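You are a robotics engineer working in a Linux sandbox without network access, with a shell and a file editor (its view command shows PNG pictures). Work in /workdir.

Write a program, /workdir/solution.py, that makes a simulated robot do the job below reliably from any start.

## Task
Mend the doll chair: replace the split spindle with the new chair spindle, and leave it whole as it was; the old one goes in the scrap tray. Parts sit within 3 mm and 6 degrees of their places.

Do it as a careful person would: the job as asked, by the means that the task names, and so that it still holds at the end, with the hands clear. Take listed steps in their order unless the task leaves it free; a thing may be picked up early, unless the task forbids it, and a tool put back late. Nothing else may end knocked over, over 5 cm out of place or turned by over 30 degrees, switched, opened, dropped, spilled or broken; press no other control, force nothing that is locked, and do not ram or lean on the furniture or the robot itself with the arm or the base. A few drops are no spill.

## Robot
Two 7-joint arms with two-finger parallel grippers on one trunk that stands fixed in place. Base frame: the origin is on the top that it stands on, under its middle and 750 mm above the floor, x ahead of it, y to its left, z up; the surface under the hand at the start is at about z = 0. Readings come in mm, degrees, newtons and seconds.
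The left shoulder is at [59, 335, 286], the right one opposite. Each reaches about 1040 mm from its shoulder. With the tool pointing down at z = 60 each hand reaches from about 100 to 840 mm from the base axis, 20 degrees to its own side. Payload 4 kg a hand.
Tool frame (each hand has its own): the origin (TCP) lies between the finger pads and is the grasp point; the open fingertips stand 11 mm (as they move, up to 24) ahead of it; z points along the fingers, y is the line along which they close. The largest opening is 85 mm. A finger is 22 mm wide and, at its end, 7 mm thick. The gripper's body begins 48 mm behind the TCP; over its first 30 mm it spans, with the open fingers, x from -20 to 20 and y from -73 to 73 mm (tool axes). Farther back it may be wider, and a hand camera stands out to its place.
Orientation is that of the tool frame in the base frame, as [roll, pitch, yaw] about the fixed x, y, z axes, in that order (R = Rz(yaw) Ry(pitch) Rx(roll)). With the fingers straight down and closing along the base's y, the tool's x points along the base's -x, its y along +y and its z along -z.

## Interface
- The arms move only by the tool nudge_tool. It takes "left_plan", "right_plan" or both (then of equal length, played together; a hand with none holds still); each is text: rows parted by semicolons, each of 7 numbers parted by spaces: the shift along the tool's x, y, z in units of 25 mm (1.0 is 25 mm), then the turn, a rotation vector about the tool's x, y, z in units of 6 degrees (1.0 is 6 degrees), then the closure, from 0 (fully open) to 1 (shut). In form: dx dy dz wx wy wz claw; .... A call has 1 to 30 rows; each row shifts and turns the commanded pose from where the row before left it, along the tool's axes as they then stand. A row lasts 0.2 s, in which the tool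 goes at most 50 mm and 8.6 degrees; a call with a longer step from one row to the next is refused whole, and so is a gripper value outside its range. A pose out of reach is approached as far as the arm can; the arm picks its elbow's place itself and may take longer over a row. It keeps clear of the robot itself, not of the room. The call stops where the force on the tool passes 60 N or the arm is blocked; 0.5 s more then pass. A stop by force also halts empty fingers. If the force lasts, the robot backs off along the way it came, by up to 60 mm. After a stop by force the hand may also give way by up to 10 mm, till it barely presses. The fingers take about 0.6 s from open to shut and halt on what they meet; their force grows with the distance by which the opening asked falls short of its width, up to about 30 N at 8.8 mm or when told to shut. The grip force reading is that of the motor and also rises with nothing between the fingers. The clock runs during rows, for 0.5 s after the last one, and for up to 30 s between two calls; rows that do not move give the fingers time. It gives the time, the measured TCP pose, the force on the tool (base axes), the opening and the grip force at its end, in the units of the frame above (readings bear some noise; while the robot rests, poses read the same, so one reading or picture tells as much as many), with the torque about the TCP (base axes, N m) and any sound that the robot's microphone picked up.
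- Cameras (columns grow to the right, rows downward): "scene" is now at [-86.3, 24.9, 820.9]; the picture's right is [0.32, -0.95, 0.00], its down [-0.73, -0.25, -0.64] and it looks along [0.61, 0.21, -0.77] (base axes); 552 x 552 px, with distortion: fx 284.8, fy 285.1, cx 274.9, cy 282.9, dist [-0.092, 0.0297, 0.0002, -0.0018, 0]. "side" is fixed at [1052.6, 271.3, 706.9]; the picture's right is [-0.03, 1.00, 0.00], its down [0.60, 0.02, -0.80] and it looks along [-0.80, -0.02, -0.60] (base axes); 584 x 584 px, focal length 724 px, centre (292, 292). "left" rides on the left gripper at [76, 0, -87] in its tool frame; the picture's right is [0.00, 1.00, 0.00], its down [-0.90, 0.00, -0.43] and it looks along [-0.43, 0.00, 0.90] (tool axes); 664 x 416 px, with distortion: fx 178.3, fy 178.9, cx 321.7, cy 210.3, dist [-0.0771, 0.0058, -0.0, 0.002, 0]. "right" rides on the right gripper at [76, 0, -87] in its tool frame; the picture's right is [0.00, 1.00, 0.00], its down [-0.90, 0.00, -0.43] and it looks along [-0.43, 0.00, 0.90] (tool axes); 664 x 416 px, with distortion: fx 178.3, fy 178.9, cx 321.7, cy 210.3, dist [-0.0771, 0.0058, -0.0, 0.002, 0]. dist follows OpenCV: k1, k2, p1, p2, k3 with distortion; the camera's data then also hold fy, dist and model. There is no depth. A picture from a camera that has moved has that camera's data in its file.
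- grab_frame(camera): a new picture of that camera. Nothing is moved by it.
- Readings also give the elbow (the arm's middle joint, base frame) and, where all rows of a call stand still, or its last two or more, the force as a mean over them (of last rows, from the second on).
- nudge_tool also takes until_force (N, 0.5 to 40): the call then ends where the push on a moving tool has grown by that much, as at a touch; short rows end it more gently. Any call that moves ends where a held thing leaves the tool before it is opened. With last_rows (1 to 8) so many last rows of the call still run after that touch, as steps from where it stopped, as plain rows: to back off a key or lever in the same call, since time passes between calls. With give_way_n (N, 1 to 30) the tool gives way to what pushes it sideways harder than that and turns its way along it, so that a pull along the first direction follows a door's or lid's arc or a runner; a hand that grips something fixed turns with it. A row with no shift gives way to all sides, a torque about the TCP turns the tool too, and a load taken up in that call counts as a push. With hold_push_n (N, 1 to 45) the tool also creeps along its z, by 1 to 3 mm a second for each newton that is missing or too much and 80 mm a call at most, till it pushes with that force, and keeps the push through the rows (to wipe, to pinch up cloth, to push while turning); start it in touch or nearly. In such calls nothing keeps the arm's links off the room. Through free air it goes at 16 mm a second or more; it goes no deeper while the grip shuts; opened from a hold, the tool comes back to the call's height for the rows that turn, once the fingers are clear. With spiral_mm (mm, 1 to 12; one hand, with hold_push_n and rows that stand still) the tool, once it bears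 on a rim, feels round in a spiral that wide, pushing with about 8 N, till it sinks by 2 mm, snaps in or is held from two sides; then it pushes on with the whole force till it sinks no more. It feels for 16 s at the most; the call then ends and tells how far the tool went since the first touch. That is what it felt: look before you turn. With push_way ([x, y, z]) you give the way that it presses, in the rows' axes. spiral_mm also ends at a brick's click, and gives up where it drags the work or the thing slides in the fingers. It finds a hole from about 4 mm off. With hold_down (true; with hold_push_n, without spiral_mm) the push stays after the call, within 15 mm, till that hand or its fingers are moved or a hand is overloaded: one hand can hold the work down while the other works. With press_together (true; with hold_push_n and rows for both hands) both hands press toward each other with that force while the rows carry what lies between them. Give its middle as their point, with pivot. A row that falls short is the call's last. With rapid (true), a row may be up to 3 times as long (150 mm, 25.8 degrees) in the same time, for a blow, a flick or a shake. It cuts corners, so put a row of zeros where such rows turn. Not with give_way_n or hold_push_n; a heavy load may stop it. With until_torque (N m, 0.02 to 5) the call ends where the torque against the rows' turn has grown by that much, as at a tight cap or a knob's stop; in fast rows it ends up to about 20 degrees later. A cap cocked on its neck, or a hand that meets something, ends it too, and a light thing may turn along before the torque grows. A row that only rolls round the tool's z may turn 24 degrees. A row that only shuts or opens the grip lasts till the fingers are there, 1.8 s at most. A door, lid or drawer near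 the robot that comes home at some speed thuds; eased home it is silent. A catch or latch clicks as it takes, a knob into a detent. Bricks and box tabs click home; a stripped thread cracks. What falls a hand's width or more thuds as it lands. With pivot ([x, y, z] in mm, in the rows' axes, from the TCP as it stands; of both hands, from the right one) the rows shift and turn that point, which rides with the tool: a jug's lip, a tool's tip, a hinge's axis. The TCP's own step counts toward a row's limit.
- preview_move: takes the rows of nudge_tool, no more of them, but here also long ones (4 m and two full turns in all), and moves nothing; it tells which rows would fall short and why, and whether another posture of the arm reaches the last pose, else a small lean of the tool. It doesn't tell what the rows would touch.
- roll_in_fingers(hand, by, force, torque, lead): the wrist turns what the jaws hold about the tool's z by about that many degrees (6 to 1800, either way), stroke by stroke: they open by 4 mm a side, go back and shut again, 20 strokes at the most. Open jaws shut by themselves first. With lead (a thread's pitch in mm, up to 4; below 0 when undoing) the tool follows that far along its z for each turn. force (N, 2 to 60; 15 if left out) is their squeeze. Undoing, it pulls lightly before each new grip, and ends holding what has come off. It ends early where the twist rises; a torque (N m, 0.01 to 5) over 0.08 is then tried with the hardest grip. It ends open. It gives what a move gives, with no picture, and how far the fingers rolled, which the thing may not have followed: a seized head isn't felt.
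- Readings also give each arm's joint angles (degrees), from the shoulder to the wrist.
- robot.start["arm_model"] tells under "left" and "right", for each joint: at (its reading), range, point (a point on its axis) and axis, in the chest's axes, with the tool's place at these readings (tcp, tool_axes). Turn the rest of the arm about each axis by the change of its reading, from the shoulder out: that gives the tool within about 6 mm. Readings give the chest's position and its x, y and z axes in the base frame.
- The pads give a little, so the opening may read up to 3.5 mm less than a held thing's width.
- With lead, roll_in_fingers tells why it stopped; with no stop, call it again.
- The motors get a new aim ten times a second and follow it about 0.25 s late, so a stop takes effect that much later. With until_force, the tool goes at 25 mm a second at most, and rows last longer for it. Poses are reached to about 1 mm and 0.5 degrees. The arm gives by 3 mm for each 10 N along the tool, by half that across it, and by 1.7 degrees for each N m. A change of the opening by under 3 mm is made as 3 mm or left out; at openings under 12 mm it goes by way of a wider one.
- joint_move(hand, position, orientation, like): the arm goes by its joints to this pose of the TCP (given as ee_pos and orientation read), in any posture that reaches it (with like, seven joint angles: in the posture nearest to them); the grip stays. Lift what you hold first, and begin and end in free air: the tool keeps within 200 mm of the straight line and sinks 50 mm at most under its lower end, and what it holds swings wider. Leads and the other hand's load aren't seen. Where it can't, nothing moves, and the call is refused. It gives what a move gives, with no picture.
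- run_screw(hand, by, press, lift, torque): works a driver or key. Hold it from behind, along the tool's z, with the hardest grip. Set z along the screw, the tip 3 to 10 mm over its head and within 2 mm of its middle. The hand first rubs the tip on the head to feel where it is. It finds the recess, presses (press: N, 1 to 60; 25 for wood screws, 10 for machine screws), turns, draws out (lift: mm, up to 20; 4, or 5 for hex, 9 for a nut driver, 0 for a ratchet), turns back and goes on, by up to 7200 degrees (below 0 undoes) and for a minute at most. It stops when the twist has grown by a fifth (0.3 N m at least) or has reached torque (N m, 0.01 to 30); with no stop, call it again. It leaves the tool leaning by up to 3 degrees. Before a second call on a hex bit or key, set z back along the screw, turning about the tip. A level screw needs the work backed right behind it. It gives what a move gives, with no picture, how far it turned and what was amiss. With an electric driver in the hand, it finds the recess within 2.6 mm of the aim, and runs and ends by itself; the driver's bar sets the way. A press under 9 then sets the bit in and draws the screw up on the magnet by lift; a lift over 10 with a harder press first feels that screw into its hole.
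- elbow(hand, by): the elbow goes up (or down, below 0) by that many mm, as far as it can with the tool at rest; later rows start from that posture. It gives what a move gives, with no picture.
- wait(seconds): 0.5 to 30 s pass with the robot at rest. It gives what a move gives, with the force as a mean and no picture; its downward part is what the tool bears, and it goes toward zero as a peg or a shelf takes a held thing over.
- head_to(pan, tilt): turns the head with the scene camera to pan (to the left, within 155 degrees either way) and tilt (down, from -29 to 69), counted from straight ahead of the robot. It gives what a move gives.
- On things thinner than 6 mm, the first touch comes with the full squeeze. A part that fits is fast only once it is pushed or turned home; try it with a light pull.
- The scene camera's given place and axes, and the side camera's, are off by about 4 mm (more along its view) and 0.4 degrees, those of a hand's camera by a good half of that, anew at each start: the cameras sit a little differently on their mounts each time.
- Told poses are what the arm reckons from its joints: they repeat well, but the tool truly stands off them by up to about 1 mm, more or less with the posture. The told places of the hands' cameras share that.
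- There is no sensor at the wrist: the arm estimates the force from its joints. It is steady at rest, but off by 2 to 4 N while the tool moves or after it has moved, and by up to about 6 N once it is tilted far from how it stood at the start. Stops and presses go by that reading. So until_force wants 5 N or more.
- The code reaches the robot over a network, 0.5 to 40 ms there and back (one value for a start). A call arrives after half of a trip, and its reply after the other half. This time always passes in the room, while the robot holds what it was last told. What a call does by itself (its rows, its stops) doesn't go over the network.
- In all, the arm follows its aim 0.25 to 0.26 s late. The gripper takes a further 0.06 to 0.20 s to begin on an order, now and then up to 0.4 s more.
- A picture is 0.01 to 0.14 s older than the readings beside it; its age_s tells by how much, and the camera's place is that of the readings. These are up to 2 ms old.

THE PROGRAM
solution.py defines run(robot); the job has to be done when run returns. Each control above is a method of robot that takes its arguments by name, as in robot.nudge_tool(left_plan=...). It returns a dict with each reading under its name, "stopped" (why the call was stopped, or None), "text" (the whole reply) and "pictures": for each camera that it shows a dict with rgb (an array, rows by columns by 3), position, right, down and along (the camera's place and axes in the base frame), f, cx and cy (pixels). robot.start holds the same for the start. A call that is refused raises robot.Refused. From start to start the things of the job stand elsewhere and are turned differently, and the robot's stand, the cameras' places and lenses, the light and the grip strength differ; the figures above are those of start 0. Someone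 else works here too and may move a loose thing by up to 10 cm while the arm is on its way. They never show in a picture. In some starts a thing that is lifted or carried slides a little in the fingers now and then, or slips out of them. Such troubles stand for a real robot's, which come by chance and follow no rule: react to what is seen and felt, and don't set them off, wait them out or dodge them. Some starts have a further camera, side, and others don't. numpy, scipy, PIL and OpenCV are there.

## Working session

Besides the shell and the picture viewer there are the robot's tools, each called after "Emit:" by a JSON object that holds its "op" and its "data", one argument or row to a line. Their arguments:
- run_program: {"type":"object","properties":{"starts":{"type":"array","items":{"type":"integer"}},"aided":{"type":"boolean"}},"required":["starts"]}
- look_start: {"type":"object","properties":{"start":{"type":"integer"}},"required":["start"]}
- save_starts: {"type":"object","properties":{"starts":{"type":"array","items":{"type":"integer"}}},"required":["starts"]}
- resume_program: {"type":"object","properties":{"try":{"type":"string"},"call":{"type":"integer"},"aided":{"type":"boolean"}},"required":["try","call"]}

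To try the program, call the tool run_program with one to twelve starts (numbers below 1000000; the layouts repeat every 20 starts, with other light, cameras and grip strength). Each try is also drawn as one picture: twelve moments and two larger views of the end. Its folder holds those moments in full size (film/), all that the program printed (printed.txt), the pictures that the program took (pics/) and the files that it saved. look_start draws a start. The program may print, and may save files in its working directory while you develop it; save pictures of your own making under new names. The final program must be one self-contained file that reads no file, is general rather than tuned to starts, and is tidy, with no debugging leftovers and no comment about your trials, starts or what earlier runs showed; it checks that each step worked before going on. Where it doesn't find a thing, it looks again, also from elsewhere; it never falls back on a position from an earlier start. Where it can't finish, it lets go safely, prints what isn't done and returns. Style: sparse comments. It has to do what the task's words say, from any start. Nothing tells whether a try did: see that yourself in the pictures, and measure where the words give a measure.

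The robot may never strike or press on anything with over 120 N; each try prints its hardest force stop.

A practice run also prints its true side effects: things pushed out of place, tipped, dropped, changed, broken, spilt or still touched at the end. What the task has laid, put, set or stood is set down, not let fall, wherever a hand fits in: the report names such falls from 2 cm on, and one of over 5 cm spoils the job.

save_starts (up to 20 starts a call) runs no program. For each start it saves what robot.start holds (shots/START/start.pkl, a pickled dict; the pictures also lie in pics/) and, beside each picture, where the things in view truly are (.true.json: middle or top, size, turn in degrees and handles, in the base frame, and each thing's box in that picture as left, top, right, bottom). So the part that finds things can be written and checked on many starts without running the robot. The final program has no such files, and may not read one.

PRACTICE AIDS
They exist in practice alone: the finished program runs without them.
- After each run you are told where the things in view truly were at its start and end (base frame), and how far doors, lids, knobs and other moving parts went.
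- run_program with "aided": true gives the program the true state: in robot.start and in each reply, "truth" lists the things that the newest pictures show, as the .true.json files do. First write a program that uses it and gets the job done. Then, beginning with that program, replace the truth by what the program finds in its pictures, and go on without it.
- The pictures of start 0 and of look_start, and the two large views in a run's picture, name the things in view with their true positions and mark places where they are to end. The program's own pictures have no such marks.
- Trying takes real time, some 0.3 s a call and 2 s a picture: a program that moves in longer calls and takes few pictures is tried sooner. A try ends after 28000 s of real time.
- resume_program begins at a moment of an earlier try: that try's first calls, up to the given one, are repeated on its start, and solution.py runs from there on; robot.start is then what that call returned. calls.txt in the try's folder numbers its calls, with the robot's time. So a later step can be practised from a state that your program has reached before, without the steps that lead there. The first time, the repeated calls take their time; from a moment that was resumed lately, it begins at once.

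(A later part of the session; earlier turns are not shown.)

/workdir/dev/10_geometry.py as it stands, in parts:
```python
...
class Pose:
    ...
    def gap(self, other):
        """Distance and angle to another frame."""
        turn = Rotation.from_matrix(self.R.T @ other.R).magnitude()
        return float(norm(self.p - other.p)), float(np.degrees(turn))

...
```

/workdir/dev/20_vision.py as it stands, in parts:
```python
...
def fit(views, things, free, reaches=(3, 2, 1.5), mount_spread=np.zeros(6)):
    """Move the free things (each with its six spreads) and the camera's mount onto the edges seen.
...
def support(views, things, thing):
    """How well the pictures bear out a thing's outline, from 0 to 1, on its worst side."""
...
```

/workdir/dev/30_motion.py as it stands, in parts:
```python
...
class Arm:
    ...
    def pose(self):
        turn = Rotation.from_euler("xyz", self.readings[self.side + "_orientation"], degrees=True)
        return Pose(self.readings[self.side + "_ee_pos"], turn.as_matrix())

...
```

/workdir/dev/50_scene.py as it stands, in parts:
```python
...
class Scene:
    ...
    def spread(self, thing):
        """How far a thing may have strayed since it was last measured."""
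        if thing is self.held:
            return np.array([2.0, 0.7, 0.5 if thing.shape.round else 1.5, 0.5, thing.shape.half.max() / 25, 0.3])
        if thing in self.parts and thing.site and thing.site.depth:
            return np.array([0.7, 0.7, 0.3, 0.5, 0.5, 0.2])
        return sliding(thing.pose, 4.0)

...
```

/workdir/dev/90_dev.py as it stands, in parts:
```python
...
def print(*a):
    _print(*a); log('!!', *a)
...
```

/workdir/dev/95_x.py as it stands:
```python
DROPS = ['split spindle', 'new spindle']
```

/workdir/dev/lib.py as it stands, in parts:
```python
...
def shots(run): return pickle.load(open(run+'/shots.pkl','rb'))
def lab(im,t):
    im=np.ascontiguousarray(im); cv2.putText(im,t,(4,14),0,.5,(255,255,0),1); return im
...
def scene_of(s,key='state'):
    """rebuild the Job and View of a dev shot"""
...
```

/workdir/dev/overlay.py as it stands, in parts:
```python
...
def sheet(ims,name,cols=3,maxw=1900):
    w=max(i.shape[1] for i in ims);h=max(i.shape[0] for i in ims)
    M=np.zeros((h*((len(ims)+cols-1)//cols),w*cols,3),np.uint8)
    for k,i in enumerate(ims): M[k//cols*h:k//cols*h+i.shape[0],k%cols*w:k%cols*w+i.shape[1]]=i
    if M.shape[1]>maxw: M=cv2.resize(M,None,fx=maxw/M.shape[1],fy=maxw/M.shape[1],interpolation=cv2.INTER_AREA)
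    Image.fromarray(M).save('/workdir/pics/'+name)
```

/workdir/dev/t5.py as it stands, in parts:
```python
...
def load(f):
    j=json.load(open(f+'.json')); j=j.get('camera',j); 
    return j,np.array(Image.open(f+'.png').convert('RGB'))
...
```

Emit:
{"op": "run_program", "data": {
  "starts": [43,48,49,50],
  "aided": true
}}

```text
start 43: the program ran to its end; ended at 916 s after 317 calls; force stops 1, the hardest at 85 N; side effects: chair seat on the floor; chair spindle0 on the floor; chair spindle2 on the floor; chair crest on the floor; chair finial1 on the floor; chair split on the floor; picture: runs/025_start43/film.png
truly, at the start (base frame, mm): doll chair middle [538.0, 334.0, 122.0], turned 4.0 degrees; chair spindle middle [505.0, 382.0, 154.0], turned 4.0 degrees; chair spindle middle [385.0, 520.0, 71.0], turned 60.0 degrees; chair spindle middle [564.0, 385.0, 154.0], turned 4.0 degrees; crest rail middle [535.0, 384.0, 218.0], turned 4.0 degrees; walnut finial middle [475.0, 380.0, 243.0], turned 4.0 degrees; walnut finial middle [594.0, 387.0, 243.0], turned 4.0 degrees; split spindle middle [535.0, 384.0, 154.0], turned 4.0 degrees; chair scrap top [452.0, 119.0, 5.0], turned -106.0 degrees; oil bottle middle [407.0, -25.0, 45.0], turned 45.0 degrees; wax brush middle [353.0, -80.0, 20.0], turned 45.0 degrees
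truly, at the end (base frame, mm): doll chair middle [183.0, 883.0, -706.0], turned 11.0 degrees; chair spindle middle [165.0, 820.0, -688.0], turned 5.0 degrees; chair spindle middle [516.0, 488.0, 7.0], turned -139.0 degrees; chair spindle middle [223.0, 832.0, -687.0], turned 4.0 degrees; crest rail middle [204.0, 775.0, -725.0], turned 12.0 degrees; walnut finial middle [-35.0, 302.0, 11.0], turned -81.0 degrees; walnut finial middle [266.0, 768.0, -738.0], turned -98.0 degrees; split spindle middle [194.0, 826.0, -687.0], turned 18.0 degrees; chair scrap top [452.0, 119.0, 5.0], turned -106.0 degrees; oil bottle middle [407.0, -25.0, 45.0], turned 45.0 degrees; wax brush middle [353.0, -80.0, 20.0], turned 45.0 degrees; beeswax tin middle [293.0, -140.0, 15.0], turned 45.0 degrees; spindle holder middle [390.0, 519.0, 10.0], turned 58.0 degrees
Trouble: the left arm was stopped
Trouble: the chair was not found
Trouble: the chair was not found
Trouble: the chair was not found
Trouble: the chair was not found
Trouble: the chair was not found
Trouble: the chair was not found
Trouble: the chair was not found
Trouble: the chair was not found
Trouble: the chair was not found
Trouble: the chair was not found
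Not done: the finial is not in its place.
Not done: the finial is not in its place.
Not done: the split spindle is not in its place.
Not done: the new spindle is not in its place.

start 48: the program ran to its end; ended at 1323 s after 726 calls; force stops 0; side effects: chair split was dropped, not set down; picture: runs/025_start48/film.png
truly, at the start (base frame, mm): doll chair middle [501.0, 381.0, 122.0], turned 58.0 degrees; chair spindle middle [443.0, 382.0, 154.0], turned 58.0 degrees; chair spindle middle [623.0, 484.0, 71.0], turned 18.0 degrees; chair spindle middle [474.0, 433.0, 154.0], turned 58.0 degrees; crest rail middle [459.0, 408.0, 218.0], turned 58.0 degrees; walnut finial middle [427.0, 357.0, 243.0], turned 58.0 degrees; walnut finial middle [490.0, 459.0, 243.0], turned 58.0 degrees; split spindle middle [459.0, 408.0, 154.0], turned 58.0 degrees; chair scrap top [572.0, 130.0, 5.0], turned 89.0 degrees; oil bottle middle [478.0, -25.0, 45.0], turned 45.0 degrees; wax brush middle [424.0, -80.0, 20.0], turned 45.0 degrees; oak gift tray middle [284.0, 53.0, 15.0], turned 45.0 degrees; beeswax tin middle [363.0, -140.0, 15.0], turned 45.0 degrees
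truly, at the end (base frame, mm): doll chair middle [501.0, 381.0, 122.0], turned 58.0 degrees; chair spindle middle [443.0, 382.0, 154.0], turned 58.0 degrees; chair spindle middle [623.0, 484.0, 71.0], turned 18.0 degrees; chair spindle middle [474.0, 433.0, 154.0], turned 58.0 degrees; crest rail middle [545.0, 354.0, 116.0], turned 59.0 degrees; walnut finial middle [495.0, 332.0, 115.0], turned -31.0 degrees; walnut finial middle [543.0, 409.0, 115.0], turned 57.0 degrees; split spindle middle [468.0, 410.0, 154.0], turned 47.0 degrees; chair scrap top [572.0, 130.0, 5.0], turned 89.0 degrees; beeswax tin middle [363.0, -140.0, 15.0], turned 45.0 degrees; wax brush middle [424.0, -80.0, 20.0], turned 45.0 degrees; spindle holder middle [623.0, 484.0, 10.0], turned 18.0 degrees; oil bottle middle [478.0, -25.0, 45.0], turned 45.0 degrees
Trouble: the split spindle slipped out of the fingers
Trouble: the split spindle was not found
Trouble: the split spindle was not found
Trouble: the split spindle was not found
Trouble: the split spindle was not found
Trouble: the split spindle was not found
Trouble: the split spindle was not found
Trouble: the split spindle was not found
Trouble: the split spindle was not found
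Trouble: the split spindle was not found
Trouble: the split spindle was not found
Trouble: the split spindle was not found
Trouble: the split spindle was not found
Trouble: the split spindle was not found
Trouble: the split spindle was not found
Not done: the finial is not in its place.
Not done: the finial is not in its place.
Not done: the crest rail is not in its place.
Not done: the split spindle is not in its place.
Not done: the new spindle is not in its place.

start 49: the program ran to its end; ended at 676 s after 413 calls; force stops 0; side effects: none; picture: runs/025_start49/film.png
truly, at the start (base frame, mm): doll chair middle [520.0, 155.0, 122.0], turned 28.0 degrees; chair spindle middle [470.0, 185.0, 154.0], turned 28.0 degrees; chair spindle middle [515.0, 456.0, 71.0], turned 61.0 degrees; chair spindle middle [523.0, 213.0, 154.0], turned 28.0 degrees; crest rail middle [497.0, 199.0, 218.0], turned 28.0 degrees; walnut finial middle [444.0, 171.0, 243.0], turned 28.0 degrees; walnut finial middle [550.0, 227.0, 243.0], turned 28.0 degrees; split spindle middle [497.0, 199.0, 154.0], turned 28.0 degrees; chair scrap top [366.0, 333.0, 5.0], turned -8.0 degrees; oil bottle middle [407.0, -25.0, 45.0], turned 45.0 degrees; wax brush middle [353.0, -80.0, 20.0], turned 45.0 degrees; spindle holder middle [515.0, 456.0, 10.0], turned 61.0 degrees; scrap tray middle [366.0, 333.0, 15.0], turned -8.0 degrees; beeswax tin middle [293.0, -140.0, 15.0], turned 45.0 degrees; oak gift tray middle [213.0, 53.0, 15.0], turned 45.0 degrees
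truly, at the end (base frame, mm): doll chair middle [519.0, 155.0, 122.0], turned 28.0 degrees; chair spindle middle [470.0, 185.0, 154.0], turned 28.0 degrees; chair spindle middle [496.0, 199.0, 154.0], turned 30.0 degrees; chair spindle middle [523.0, 213.0, 154.0], turned 28.0 degrees; crest rail middle [496.0, 199.0, 218.0], turned 28.0 degrees; walnut finial middle [443.0, 171.0, 243.0], turned -57.0 degrees; walnut finial middle [549.0, 227.0, 243.0], turned 28.0 degrees; split spindle middle [367.0, 331.0, 12.0], turned -8.0 degrees; chair scrap top [366.0, 333.0, 5.0], turned -8.0 degrees; oil bottle middle [407.0, -25.0, 45.0], turned 45.0 degrees; wax brush middle [353.0, -80.0, 20.0], turned 45.0 degrees; beeswax tin middle [293.0, -140.0, 15.0], turned 45.0 degrees; scrap tray middle [366.0, 333.0, 15.0], turned -8.0 degrees
Trouble: the split spindle slipped out of the fingers
Trouble: the new spindle slipped out of the fingers

start 50: the program ran to its end; ended at 612 s after 395 calls; force stops 0; side effects: none; picture: runs/025_start50/film.png
truly, at the start (base frame, mm): doll chair middle [576.0, 427.0, 122.0], turned 72.0 degrees; chair spindle middle [519.0, 414.0, 154.0], turned 72.0 degrees; chair spindle middle [512.0, 576.0, 71.0], turned 44.0 degrees; chair spindle middle [537.0, 471.0, 154.0], turned 72.0 degrees; crest rail middle [528.0, 442.0, 218.0], turned 72.0 degrees; walnut finial middle [510.0, 385.0, 243.0], turned 72.0 degrees; walnut finial middle [547.0, 500.0, 243.0], turned 72.0 degrees; split spindle middle [528.0, 442.0, 154.0], turned 72.0 degrees; chair scrap top [392.0, 326.0, 5.0], turned 45.0 degrees; oak gift tray middle [354.0, 124.0, 15.0], turned 45.0 degrees; wax brush middle [494.0, -9.0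, 20.0], turned 45.0 degrees; oil bottle middle [549.0, 45.0, 45.0], turned 45.0 degrees; beeswax tin middle [434.0, -69.0, 15.0], turned 45.0 degrees
truly, at the end (base frame, mm): doll chair middle [577.0, 426.0, 122.0], turned 72.0 degrees; chair spindle middle [520.0, 413.0, 154.0], turned 72.0 degrees; chair spindle middle [529.0, 442.0, 154.0], turned 90.0 degrees; chair spindle middle [539.0, 470.0, 154.0], turned 72.0 degrees; crest rail middle [529.0, 442.0, 218.0], turned 72.0 degrees; walnut finial middle [511.0, 385.0, 243.0], turned 29.0 degrees; walnut finial middle [548.0, 499.0, 243.0], turned 74.0 degrees; split spindle middle [395.0, 327.0, 12.0], turned 45.0 degrees; chair scrap top [392.0, 326.0, 5.0], turned 46.0 degrees; spindle holder middle [512.0, 576.0, 10.0], turned 44.0 degrees; beeswax tin middle [434.0, -69.0, 15.0], turned 45.0 degrees
Trouble: the split spindle slipped out of the fingers
Trouble: the new spindle slipped out of the fingers
```

```bash
cd /workdir/dev; cut -c1-200 /workdir/runs/025_start43/log.txt | head -62; tail -n +1 /workdir/runs/025_start43/calls.txt | cut -c1-160 | sed -n '100,135p'
```

```text
  ? detect chair 2 True 0.51 [533.9 381.6   0. ] 0 e [1.1 2.3 0. ] 5s
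  ? detect scrap tray 5 True 0.76 [450.8 118.1   0. ] 0 e [1.2 0.9 0. ] 2s
  ? detect spindle holder 5 True 0.37 [384.7 520.    0. ] 0 e [ 0.3 -0.   0. ] 10s
  ? detect oil bottle 5 True 0.34 [404.9 -31.8   0. ] 0 e [2.1 6.8 0. ] 13s
step 17 32.7 finial  -> (-45, -71, 114.5) w 39.5 [-40  37 -62  70  32  90  88]
    5 chair s0.53 d0.2/0.0 e[1. 1. 0.]
  press [-2.6 -1.6 16.5] [531.1 328.9 127.5]
    6 chair s0.58 d0.3/0.1 e[ 0.8  0.7 -1. ] finia s0.45 d0.6/0.1 e[0.3 0.8 0.4]
      # 44 94.6 nudge heard: pop
  release finial 1.4
    7 chair s0.56 d0.5/0.0 e[ 0.3  0.8 -1. ] finia s0.55 d0.9/0.0 e[0.6 0.7 0.5]
      # 59 111.9 nudge heard: pop
  release finial 1.1
      # 61 113.9 nudge heard: snap
step 66 122.3 finial  -> (-45, -71, 114.5) w 38.1 [-22  36 -32  62  18  87 -55]
    8 chair s0.57 d0.3/0.2 e[-0.2  0.9  0. ] finia s0.49 d1.1/0.2 e[-0.1  1.5 -0. ]
    9 finia* s0.51 d1.0/0.0 e[1.1 1.6 1. ]
step 79 135.7 finial held -> (-45, -71, 114.5) w 20.3 [-32  19 -35  91  12  73 -53]
    10 chair s0.44 d0.7/0.3 e[0.3 0.5 0. ] finia* s0.34 d0.3/0.0 e[ 1.8 -0.5  1.2]
      # 86 147.1 nudge stopped in row 13 (left hand): touch
  release finial -0.7
    11 chair s0.45 d0.4/0.1 e[0.2 0.2 0. ] finia s0.62 d1.1/0.1 e[ 1.1 -0.5  0.5]
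step 90 150.1 finial  -> (45, -71, 114.5) w 37.4 [-31  36 -52  99  31  62   9]
    12 chair s0.46 d0.4/0.1 e[0.5 0.  0. ] finia s0.48 d0.8/0.1 e[ 1.2  0.6 -0. ]
    13 finia* s0.22 d0.4/0.0 e[ 0.1  0.6 -0.7]
step 100 163.5 finial held -> (45, -71, 114.5) w 21.7 [-30  41 -52  65  31  87  26]
      # 101 166.1 nudge stopped in row 9 (left hand): the force on the tool passed its limit at 85 N (the readings are from after the stop)
!! Trouble: the left arm was stopped
  ? detect chair 2 False False [534.  382.9   0. ] 0 e [-91.5 130.  207. ] 3s
  ? detect chair 3 False False [534.  382.9   0. ] 0 e [ 47.5  -2.  204. ] 5s
  ? detect chair 4 False False [534.  382.9   0. ] 0 e [-213.5  -29.   203. ] 6s
  ? detect chair 5 False False [534.  382.9   0. ] 0 e [-215.5 -292.   203. ] 9s
  ? detect chair 6 False False [534.  382.9   0. ] 0 e [-248.5  333.   198. ] 13s
!! Trouble: the chair was not found
      # 121 234.2 nudge heard: thud
  ? detect chair 2 False False [534.  382.9   0. ] 0 e [-96.5 155.  195. ] 4s
  ? detect chair 3 False False [534.  382.9   0. ] 0 e [ 65.5  13.  196. ] 5s
  ? detect chair 4 False False [534.  382.9   0. ] 0 e [-191.5  -12.   195. ] 7s
  ? detect chair 5 False False [534.  382.9   0. ] 0 e [-188.5 -296.   195. ] 10s
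  ? detect chair 6 False False [534.  382.9   0. ] 0 e [-239.5  342.   194. ] 13s
!! Trouble: the chair was not found
  ? detect chair 2 False False [534.  382.9   0. ] 0 e [-92.5 157.  194. ] 3s
  ? detect chair 3 False False [534.  382.9   0. ] 0 e [ 67.5  16.  195. ] 5s
  ? detect chair 4 False False [534.  382.9   0. ] 0 e [-192.5  -10.   194. ] 6s
  ? detect chair 5 False False [534.  382.9   0. ] 0 e [-188.5 -294.   194. ] 9s
  ? detect chair 6 False False [534.  382.9   0. ] 0 e [-241.5  341.   193. ] 13s
!! Trouble: the chair was not found
  ? detect chair 2 False False [534.  382.9   0. ] 0 e [-99.5 159.  193. ] 3s
  ? detect chair 3 False False [534.  382.9   0. ] 0 e [ 54.5  24.  191. ] 5s
  ? detect chair 4 False False [534.  382.9   0. ] 0 e [-207.5    3.   190. ] 6s
  ? detect chair 5 False False [534.  382.9   0. ] 0 e [-186.5 -270.   190. ] 9s
  ? detect chair 6 False False [534.  382.9   0. ] 0 e [-269.5  339.   189. ] 12s
!! Trouble: the chair was not found
  ? detect chair 2 False False [534.  382.9   0. ] 0 e [-118.5  169.   189. ] 4s
  ? detect chair 3 False False [534.  382.9   0. ] 0 e [ 48.5  35.  189. ] 5s
  ? detect chair 4 False False [534.  382.9   0. ] 0 e [-210.5    9.   189. ] 6s
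  ? detect chair 5 False False [534.  382.9   0. ] 0 e [-184.5 -266.   190. ] 8s
  ? detect chair 6 False False [534.  382.9   0. ] 0 e [-268.5  341.   190. ] 12s
!! Trouble: the chair was not found
  ? detect chair 2 False False [534.  382.9   0. ] 0 e [-119.5  174.   189. ] 3s
  ? detect chair 3 False False [534.  382.9   0. ] 0 e [ 47.5  41.  190. ] 4s
  ? detect chair 4 False False [534.  382.9   0. ] 0 e [-212.5   14.   187. ] 6s
100 163.5 s grab_frame
101 166.1 s nudge_tool
102 168.8 s nudge_tool
103 170.7 s nudge_tool
104 171.7 s wait
105 171.7 s grab_frame
106 175.2 s nudge_tool
107 176.2 s wait
108 176.2 s grab_frame
109 182.5 s nudge_tool
110 183.5 s wait
111 183.5 s grab_frame
112 191.2 s nudge_tool
113 192.2 s wait
114 192.2 s grab_frame
115 201.6 s nudge_tool
116 202.7 s wait
117 202.7 s grab_frame
118 216.7 s nudge_tool
119 217.7 s wait
120 217.7 s grab_frame
121 234.2 s nudge_tool
122 238.2 s nudge_tool
123 239.2 s wait
124 239.2 s grab_frame
125 242.0 s nudge_tool
126 243.0 s wait
127 243.0 s grab_frame
128 248.8 s nudge_tool
129 249.8 s wait
130 249.9 s grab_frame
131 257.1 s nudge_tool
132 258.1 s wait
133 258.1 s grab_frame
134 268.1 s nudge_tool
135 269.1 s wait
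```

View /workdir/runs/025_start43/film.png

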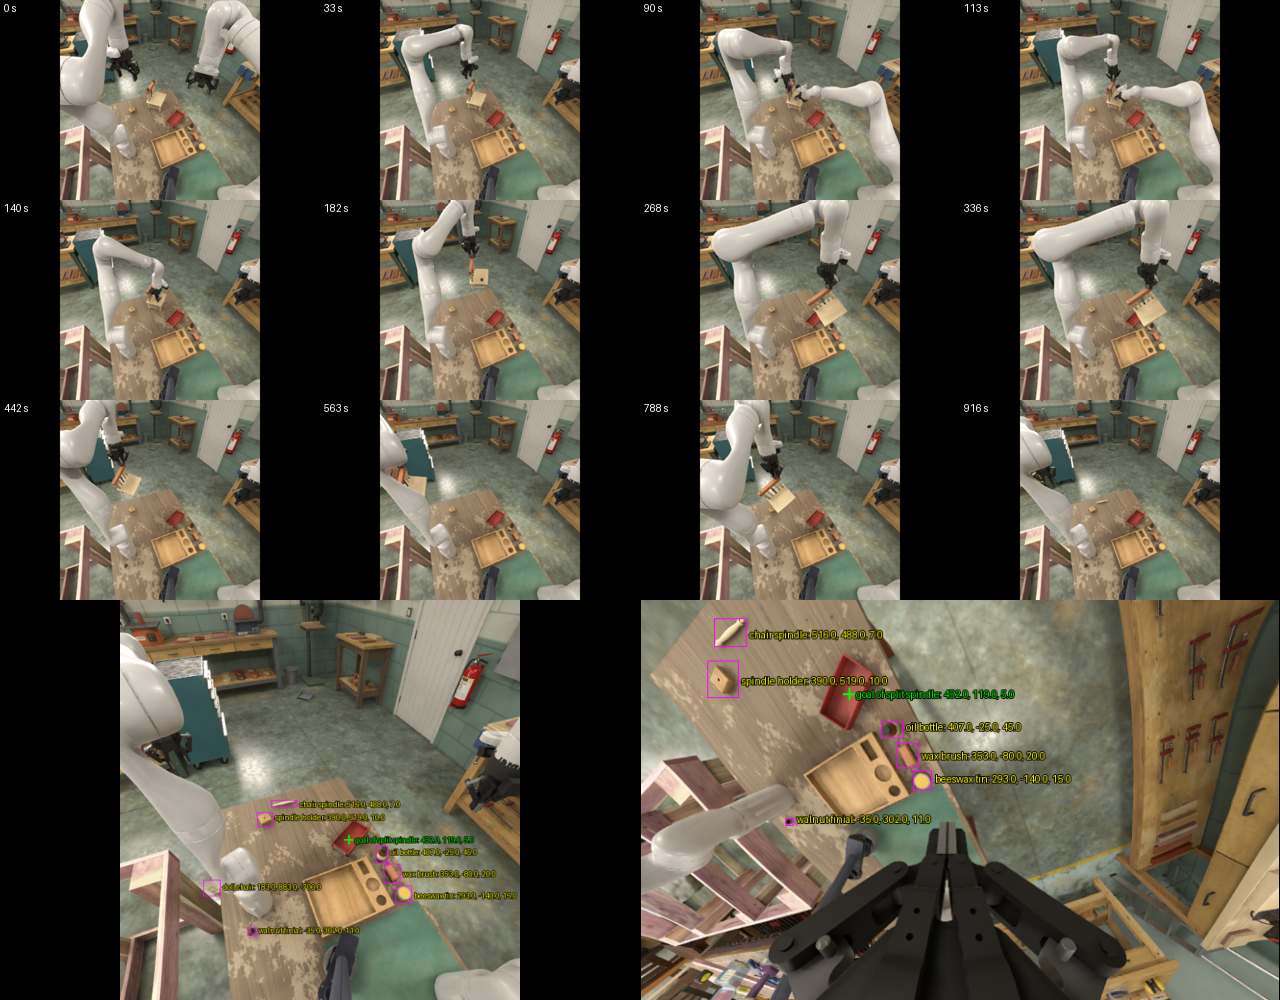

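```bash
cd /workdir/dev; export OMP_NUM_THREADS=1; for s in 48 49 50; do sed -n '/DROP/,$p' /workdir/runs/025_start$s/log.txt | grep -v "^  release\|seat" | cut -c1-210 | head -$((s==48?14:34)); echo; done; cat > d2.py <<'EOF'
exec(open('lib.py').read())
import sys
S=shots('/workdir/runs/'+sys.argv[1]); ims=[]
for k in map(int,sys.argv[2:]):
    ims.append(lab(S[k]['pic']['rgb'][:330,130:530].copy(),str(k)))
sheet([cv2.resize(i,None,fx=1.5,fy=1.5) for i in ims],'d2.png',3)
EOF
python3 - <<'EOF'
import pickle
S=pickle.load(open('/workdir/runs/025_start48/shots.pkl','rb'))
for k,s in enumerate(S[20:36],20): print(k,s['tag'],[round(x) for x in s['readings']['left_ee_pos']],[(x['centre'],x.get('tilt')) for x in s['truth'] if x['name']=='split spindle'])
EOF
```

```text
DROP split spindle 157 [458.9 407.3 254. ]
!! Trouble: the split spindle slipped out of the fingers
step 157 239.2 split spindle  -> (0, 0, 20) w 0.0 [-52   7   0 127 -67  62 -55]
  seek split spindle shot 22
  leads 2 0.46[539. 376. 110.] 0.45[529. 359. 110.] 0.43[519. 344. 110.] 0.39[549. 391. 110.] true [([468.0, 410.0, 154.0], 10)]
  ? detect split spindle 2 False False [538.8 376.1 110. ] 90 e [-70.8  33.9  44. ] 1s
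  ? detect split spindle 2 False False [518.8 343.6 110. ] 90 e [-50.8  66.4  44. ] 1s
  leads 5 0.53[536. 371. 110.] 0.49[519. 341. 110.] 0.40[554. 401. 110.] 0.39[509. 326. 110.] true [([468.0, 410.0, 154.0], 10)]
  ? detect split spindle 2 False False [553.8 401.1 110. ] 90 e [-85.8   8.9  44. ] 1s
  ? detect split spindle 2 False False [458.7 407.2 154. ] 0 e [9.3 2.8 0. ] 1s
!! Trouble: the split spindle was not found
step 202 322.6 split spindle  -> (0, 0, 20) w 39.6 [ -5  16   9  98  -3  66 104]
  seek split spindle shot 35
  leads 2 0.47[539. 376. 110.] 0.46[529. 359. 110.] 0.44[519. 344. 110.] 0.40[549. 391. 110.] true [([468.0, 410.0, 154.0], 10)]

DROP split spindle 157 [497.7 198.3 268.3]
!! Trouble: the split spindle slipped out of the fingers
step 157 245.3 split spindle  -> (0, 0, 20) w 0.0 [-20  12  -2 117 -66  62 119]
  seek split spindle shot 22
  leads 2 0.35[569. 141. 110.] 0.30[600.  41.   7.] 0.29[585.  33.   7.] 0.29[584. 146. 110.] true [([497.0, 199.0, 154.0], 0)]
  ? detect split spindle 2 False False [569.  140.5 110. ] 90 e [-72.   58.5  44. ] 1s
  ? detect split spindle 2 False False [600.2  40.8   7. ] 90 e [-103.2  158.2  147. ] 1s
  leads 5 0.54[524. 116. 110.] 0.48[566. 138. 110.] 0.40[581. 146. 110.] 0.15[358. 206.   7.] true [([497.0, 199.0, 154.0], 0)]
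  ? detect split spindle 2 False False [524.  115.5 110. ] 90 e [-27.   83.5  44. ] 1s
  ? detect split spindle 2 False False [357.7 205.8   7. ] 90 e [139.3  -6.8 147. ] 1s
  ? detect split spindle 2 True 0.48 [497.  198.2 154. ] 0 e [-0.   0.8  0. ] 1s
step 209 352.5 split spindle  -> (0, 0, 20) w 39.6 [ 44  26  42  88 -18  72 -89]
    37 chair s0.48 d0.3/0.0 e[-1.4  1.2  0. ] split s0.73 d0.7/0.2 e[-0.5  1.3 -0. ]
    38 split* s0.51 d0.4/0.5 e[-0.8  1.1 -0.5]
step 222 379.3 split spindle held -> (0, 0, 20) w 12.0 [-21  22  -4 125 -76  55 140]
    39 scrap s0.30 d0.7/0.0 e[0.2 0.9 0. ] split* s0.26 d0.5/0.3 e[-0.6  0.3 -0.6]
      # 230 399.7 nudge stopped in row 27 (left hand): touch
    40 scrap s0.27 d0.0/0.0 e[0.2 0.9 0. ] split s0.38 d3.3/1.1 e[-0.2  1.9  0. ]
step 234 402.9 new spindle  -> (0, 0, 154) w 19.7 [ 39  34   1 124  36  43  29]
    41 spind s0.48 d0.1/0.4 e[-1.   0.5  0. ] new s s0.40 d0.2/0.4 e[-0.8  0.6 -0. ]
    42 new s* s0.37 d0.9/0.2 e[-0.8  0.4  0.7]
step 250 424.6 new spindle held -> (0, 0, 154) w 12.0 [-16  31   0  94   0  54  75]
      # 252 428.0 nudge heard: thud
DROP new spindle 253 [515.9 455.2 187.3]
!! Trouble: the new spindle slipped out of the fingers
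step 253 429.1 new spindle  -> (0, 0, 154) w 0.0 [-16  25  -1  86   0  69  75]
  seek new spindle shot 43
  leads 2 0.20[353. 320.  12.] 0.20[378. 327.  12.] 0.19[358. 347.  12.] 0.19[381. 342.  12.] true [([515.0, 457.0, 71.0], 1)]
  ? detect new spindle 2 False False [353.3 319.6  12. ] 90 e [161.7 137.4  59. ] 1s
  ? detect new spindle 2 False False [378.3 327.1  12. ] 90 e [136.7 129.9  59. ] 1s
  ? detect new spindle 2 False False [358.3 347.1  12. ] 90 e [156.7 109.9  59. ] 1s
  leads 5 0.26[504. 128. 110.] 0.23[378. 320.  12.] 0.22[381. 340.  12.] 0.18[356. 330.  12.] true [([515.0, 457.0, 71.0], 1)]
  ? detect new spindle 2 False False [503.9 127.8 110. ] 90 e [-32.9  57.2  44. ] 2s
  ? detect new spindle 2 True 0.43 [516.2 456.3  71. ] 0 e [-1.2  0.7  0. ] 1s

DROP split spindle 167 [530.4 440.  283.2]
!! Trouble: the split spindle slipped out of the fingers
step 167 248.9 split spindle  -> (0, 0, 20) w 0.0 [-43   5  -1 122 -74  47 111]
  seek split spindle shot 22
  leads 2 0.46[605. 398. 110.] 0.44[615. 425. 110.] 0.40[620. 440. 110.] 0.36[600. 383. 110.] true [([529.0, 442.0, 154.0], 0)]
  ? detect split spindle 2 False False [605.5 397.8 110. ] 90 e [-76.5  44.2  44. ] 1s
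  ? detect split spindle 2 False False [615.5 425.3 110. ] 90 e [-86.5  16.7  44. ] 1s
  leads 5 0.53[615. 423. 110.] 0.53[608. 403. 110.] 0.47[620. 438. 110.] 0.46[603. 388. 110.] true [([529.0, 442.0, 154.0], 0)]
  ? detect split spindle 2 True 0.46 [529.6 441.1 154. ] 0 e [-0.6  0.9  0. ] 2s
step 206 323.7 split spindle  -> (0, 0, 20) w 39.6 [  0  26  21  83 -10  72 -38]
    33 chair s0.58 d0.2/0.0 e[-1.   0.5  0. ] split s0.68 d0.3/0.1 e[-0.8  1.  -0. ]
    34 split* s0.44 d0.3/0.3 e[-0.4  0.9  0.1]
step 219 347.0 split spindle held -> (0, 0, 20) w 12.0 [-44  18  -2 132 -96  45 142]
    35 scrap s0.34 d1.1/0.1 e[-0.9  0.9 -0. ] split* s0.23 d0.9/0.6 e[ 0.2 -0.1  1.7]
      # 227 368.9 nudge stopped in row 29 (left hand): touch
    36 scrap s0.24 d0.3/0.0 e[-1.   1.1 -0. ] split s0.36 d2.5/0.0 e[-0.3  1.2 -0. ]
step 231 372.2 new spindle  -> (0, 0, 154) w 20.9 [18 46 -1 91 13 69 19]
    37 spind s0.31 d0.6/0.9 e[-0.7  1.1  0. ] new s s0.22 d0.7/0.9 e[-0.9  1.1  0. ]
    38 new s* s0.27 d0.4/0.3 e[-0.6  1.3 -0.5]
step 244 390.3 new spindle held -> (0, 0, 154) w 12.0 [-28  36   0  85   0  59  45]
DROP new spindle 247 [512.6 574.7 124.9]
!! Trouble: the new spindle slipped out of the fingers
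step 247 394.2 new spindle  -> (0, 0, 154) w 0.0 [-28  34   0  83   0  63  45]
  seek new spindle shot 39
  leads 2 0.30[598. 433. 110.] 0.27[598. 448. 110.] 0.26[605. 398. 110.] 0.26[618. 433. 110.] true [([512.0, 576.0, 71.0], 0)]
  ? detect new spindle 2 False False [598. 433. 110.] 90 e [-59.  37.  44.] 1s
  ? detect new spindle 2 False False [605.5 398.  110. ] 90 e [-85.5  15.   44. ] 1s
  leads 5 0.34[605. 398. 110.] 0.33[615. 430. 110.] 0.30[600. 443. 110.] 0.30[600. 383. 110.] true [([512.0, 576.0, 71.0], 0)]
  ? detect new spindle 2 True 0.36 [512.7 575.3  71. ] 0 e [-0.7  0.7  0. ] 1s
step 284 467.1 new spindle  -> (0, 0, 154) w 39.6 [-18  35  18  84 -12  62 -21]
    50 spind s0.32 d0.4/0.5 e[-0.4  1.   0. ] new s s0.22 d0.1/0.5 e[-0.6  0.8  0. ]
    51 new s* s0.26 d0.6/0.6 e[-0.8  0.8  0.1]
step 297 482.6 new spindle held -> (0, 0, 154) w 12.0 [-29  36   0  86   0  58  46]
    52 chair s0.51 d0.6/0.0 e[-0.4  0.6  0. ] new s* s0.48 d0.5/0.1 e[-0.8  0.1 -0.7]

20 confirm chair,split spindle [417, 432, 236] [([459.0, 407.0, 154.0], 0)]
21 confirm split spindle [449, 413, 236] [([459.0, 407.0, 180.0], 0)]
22 seek split spindle [389, 335, 470] [([468.0, 410.0, 154.0], 10)]
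23 seek split spindle [296, 564, 470] [([468.0, 410.0, 154.0], 10)]
24 seek split spindle [539, 376, 210] [([468.0, 410.0, 154.0], 10)]
25 seek split spindle [538, 376, 209] [([468.0, 410.0, 154.0], 10)]
26 seek split spindle [519, 344, 210] [([468.0, 410.0, 154.0], 10)]
27 seek split spindle [519, 343, 209] [([468.0, 410.0, 154.0], 10)]
28 seek split spindle [499, 358, 320] [([468.0, 410.0, 154.0], 10)]
29 seek split spindle [431, 389, 320] [([468.0, 410.0, 154.0], 10)]
30 seek split spindle [484, 441, 320] [([468.0, 410.0, 154.0], 10)]
31 seek split spindle [554, 401, 210] [([468.0, 410.0, 154.0], 10)]
32 seek split spindle [554, 401, 210] [([468.0, 410.0, 154.0], 10)]
33 seek split spindle [459, 408, 254] [([468.0, 410.0, 154.0], 10)]
34 seek split spindle [459, 408, 254] [([468.0, 410.0, 154.0], 10)]
35 seek split spindle [389, 336, 470] [([468.0, 410.0, 154.0], 10)]
```

```bash
cd /workdir/dev; export OMP_NUM_THREADS=1; cat > d3.py <<'EOF'
# support of the carrier just after a lift
exec(open('lib.py').read())
import collections; D=collections.defaultdict(list)
for run in sorted(glob.glob('/workdir/runs/02[3-5]_*')):
    S=shots(run)
    for k,s in enumerate(S):
        if 'after' not in s or len(s['things'])!=1: continue
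        j,v,E=scene_of(s); t=j.held
        if not t or E[s['things'][0]] is not t: continue
        c=j.holder if t is j.new else j.chair; b=c.pose
        fit([v],j.things,{c:j.spread(c),t:j.spread(t)},(4,2.5,1.5)); sp=support([v],j.things,c)
        D[t.name].append((sp,*c.pose.gap(b)))
        if sp<.22 or c.pose.gap(b)[0]>2: print(run[-11:],k,t.name,round(sp,2),np.round(c.pose.gap(b),1))
for n,a in D.items(): print(n,len(a),np.percentile(a,[0,5,50,100],axis=0).T.round(2).tolist())
EOF
python3 d3.py
```

```text
023_start38 30 crest rail 0.21 [0.1 0.1]
023_start40 34 crest rail 0.2 [0.3 0. ]
024_start46 38 finial 0.22 [0.1 0.1]
024_start47 30 crest rail 0.17 [0.3 0.1]
025_start43 13 finial 0.09 [3.9 0.7]
025_start49 64 crest rail 0.2 [0.1 0. ]
finial 66 [[0.09, 0.26, 0.48, 0.68], [0.01, 0.08, 0.25, 3.92], [0.0, 0.0, 0.04, 0.69]]
crest rail 32 [[0.17, 0.2, 0.64, 0.83], [0.07, 0.13, 0.34, 0.73], [0.0, 0.0, 0.07, 0.3]]
split spindle 19 [[0.26, 0.37, 0.56, 0.67], [0.1, 0.15, 0.33, 0.48], [0.01, 0.01, 0.06, 0.16]]
new spindle 17 [[0.24, 0.31, 0.42, 0.5], [0.11, 0.14, 0.28, 0.58], [0.01, 0.03, 0.21, 0.6]]
```

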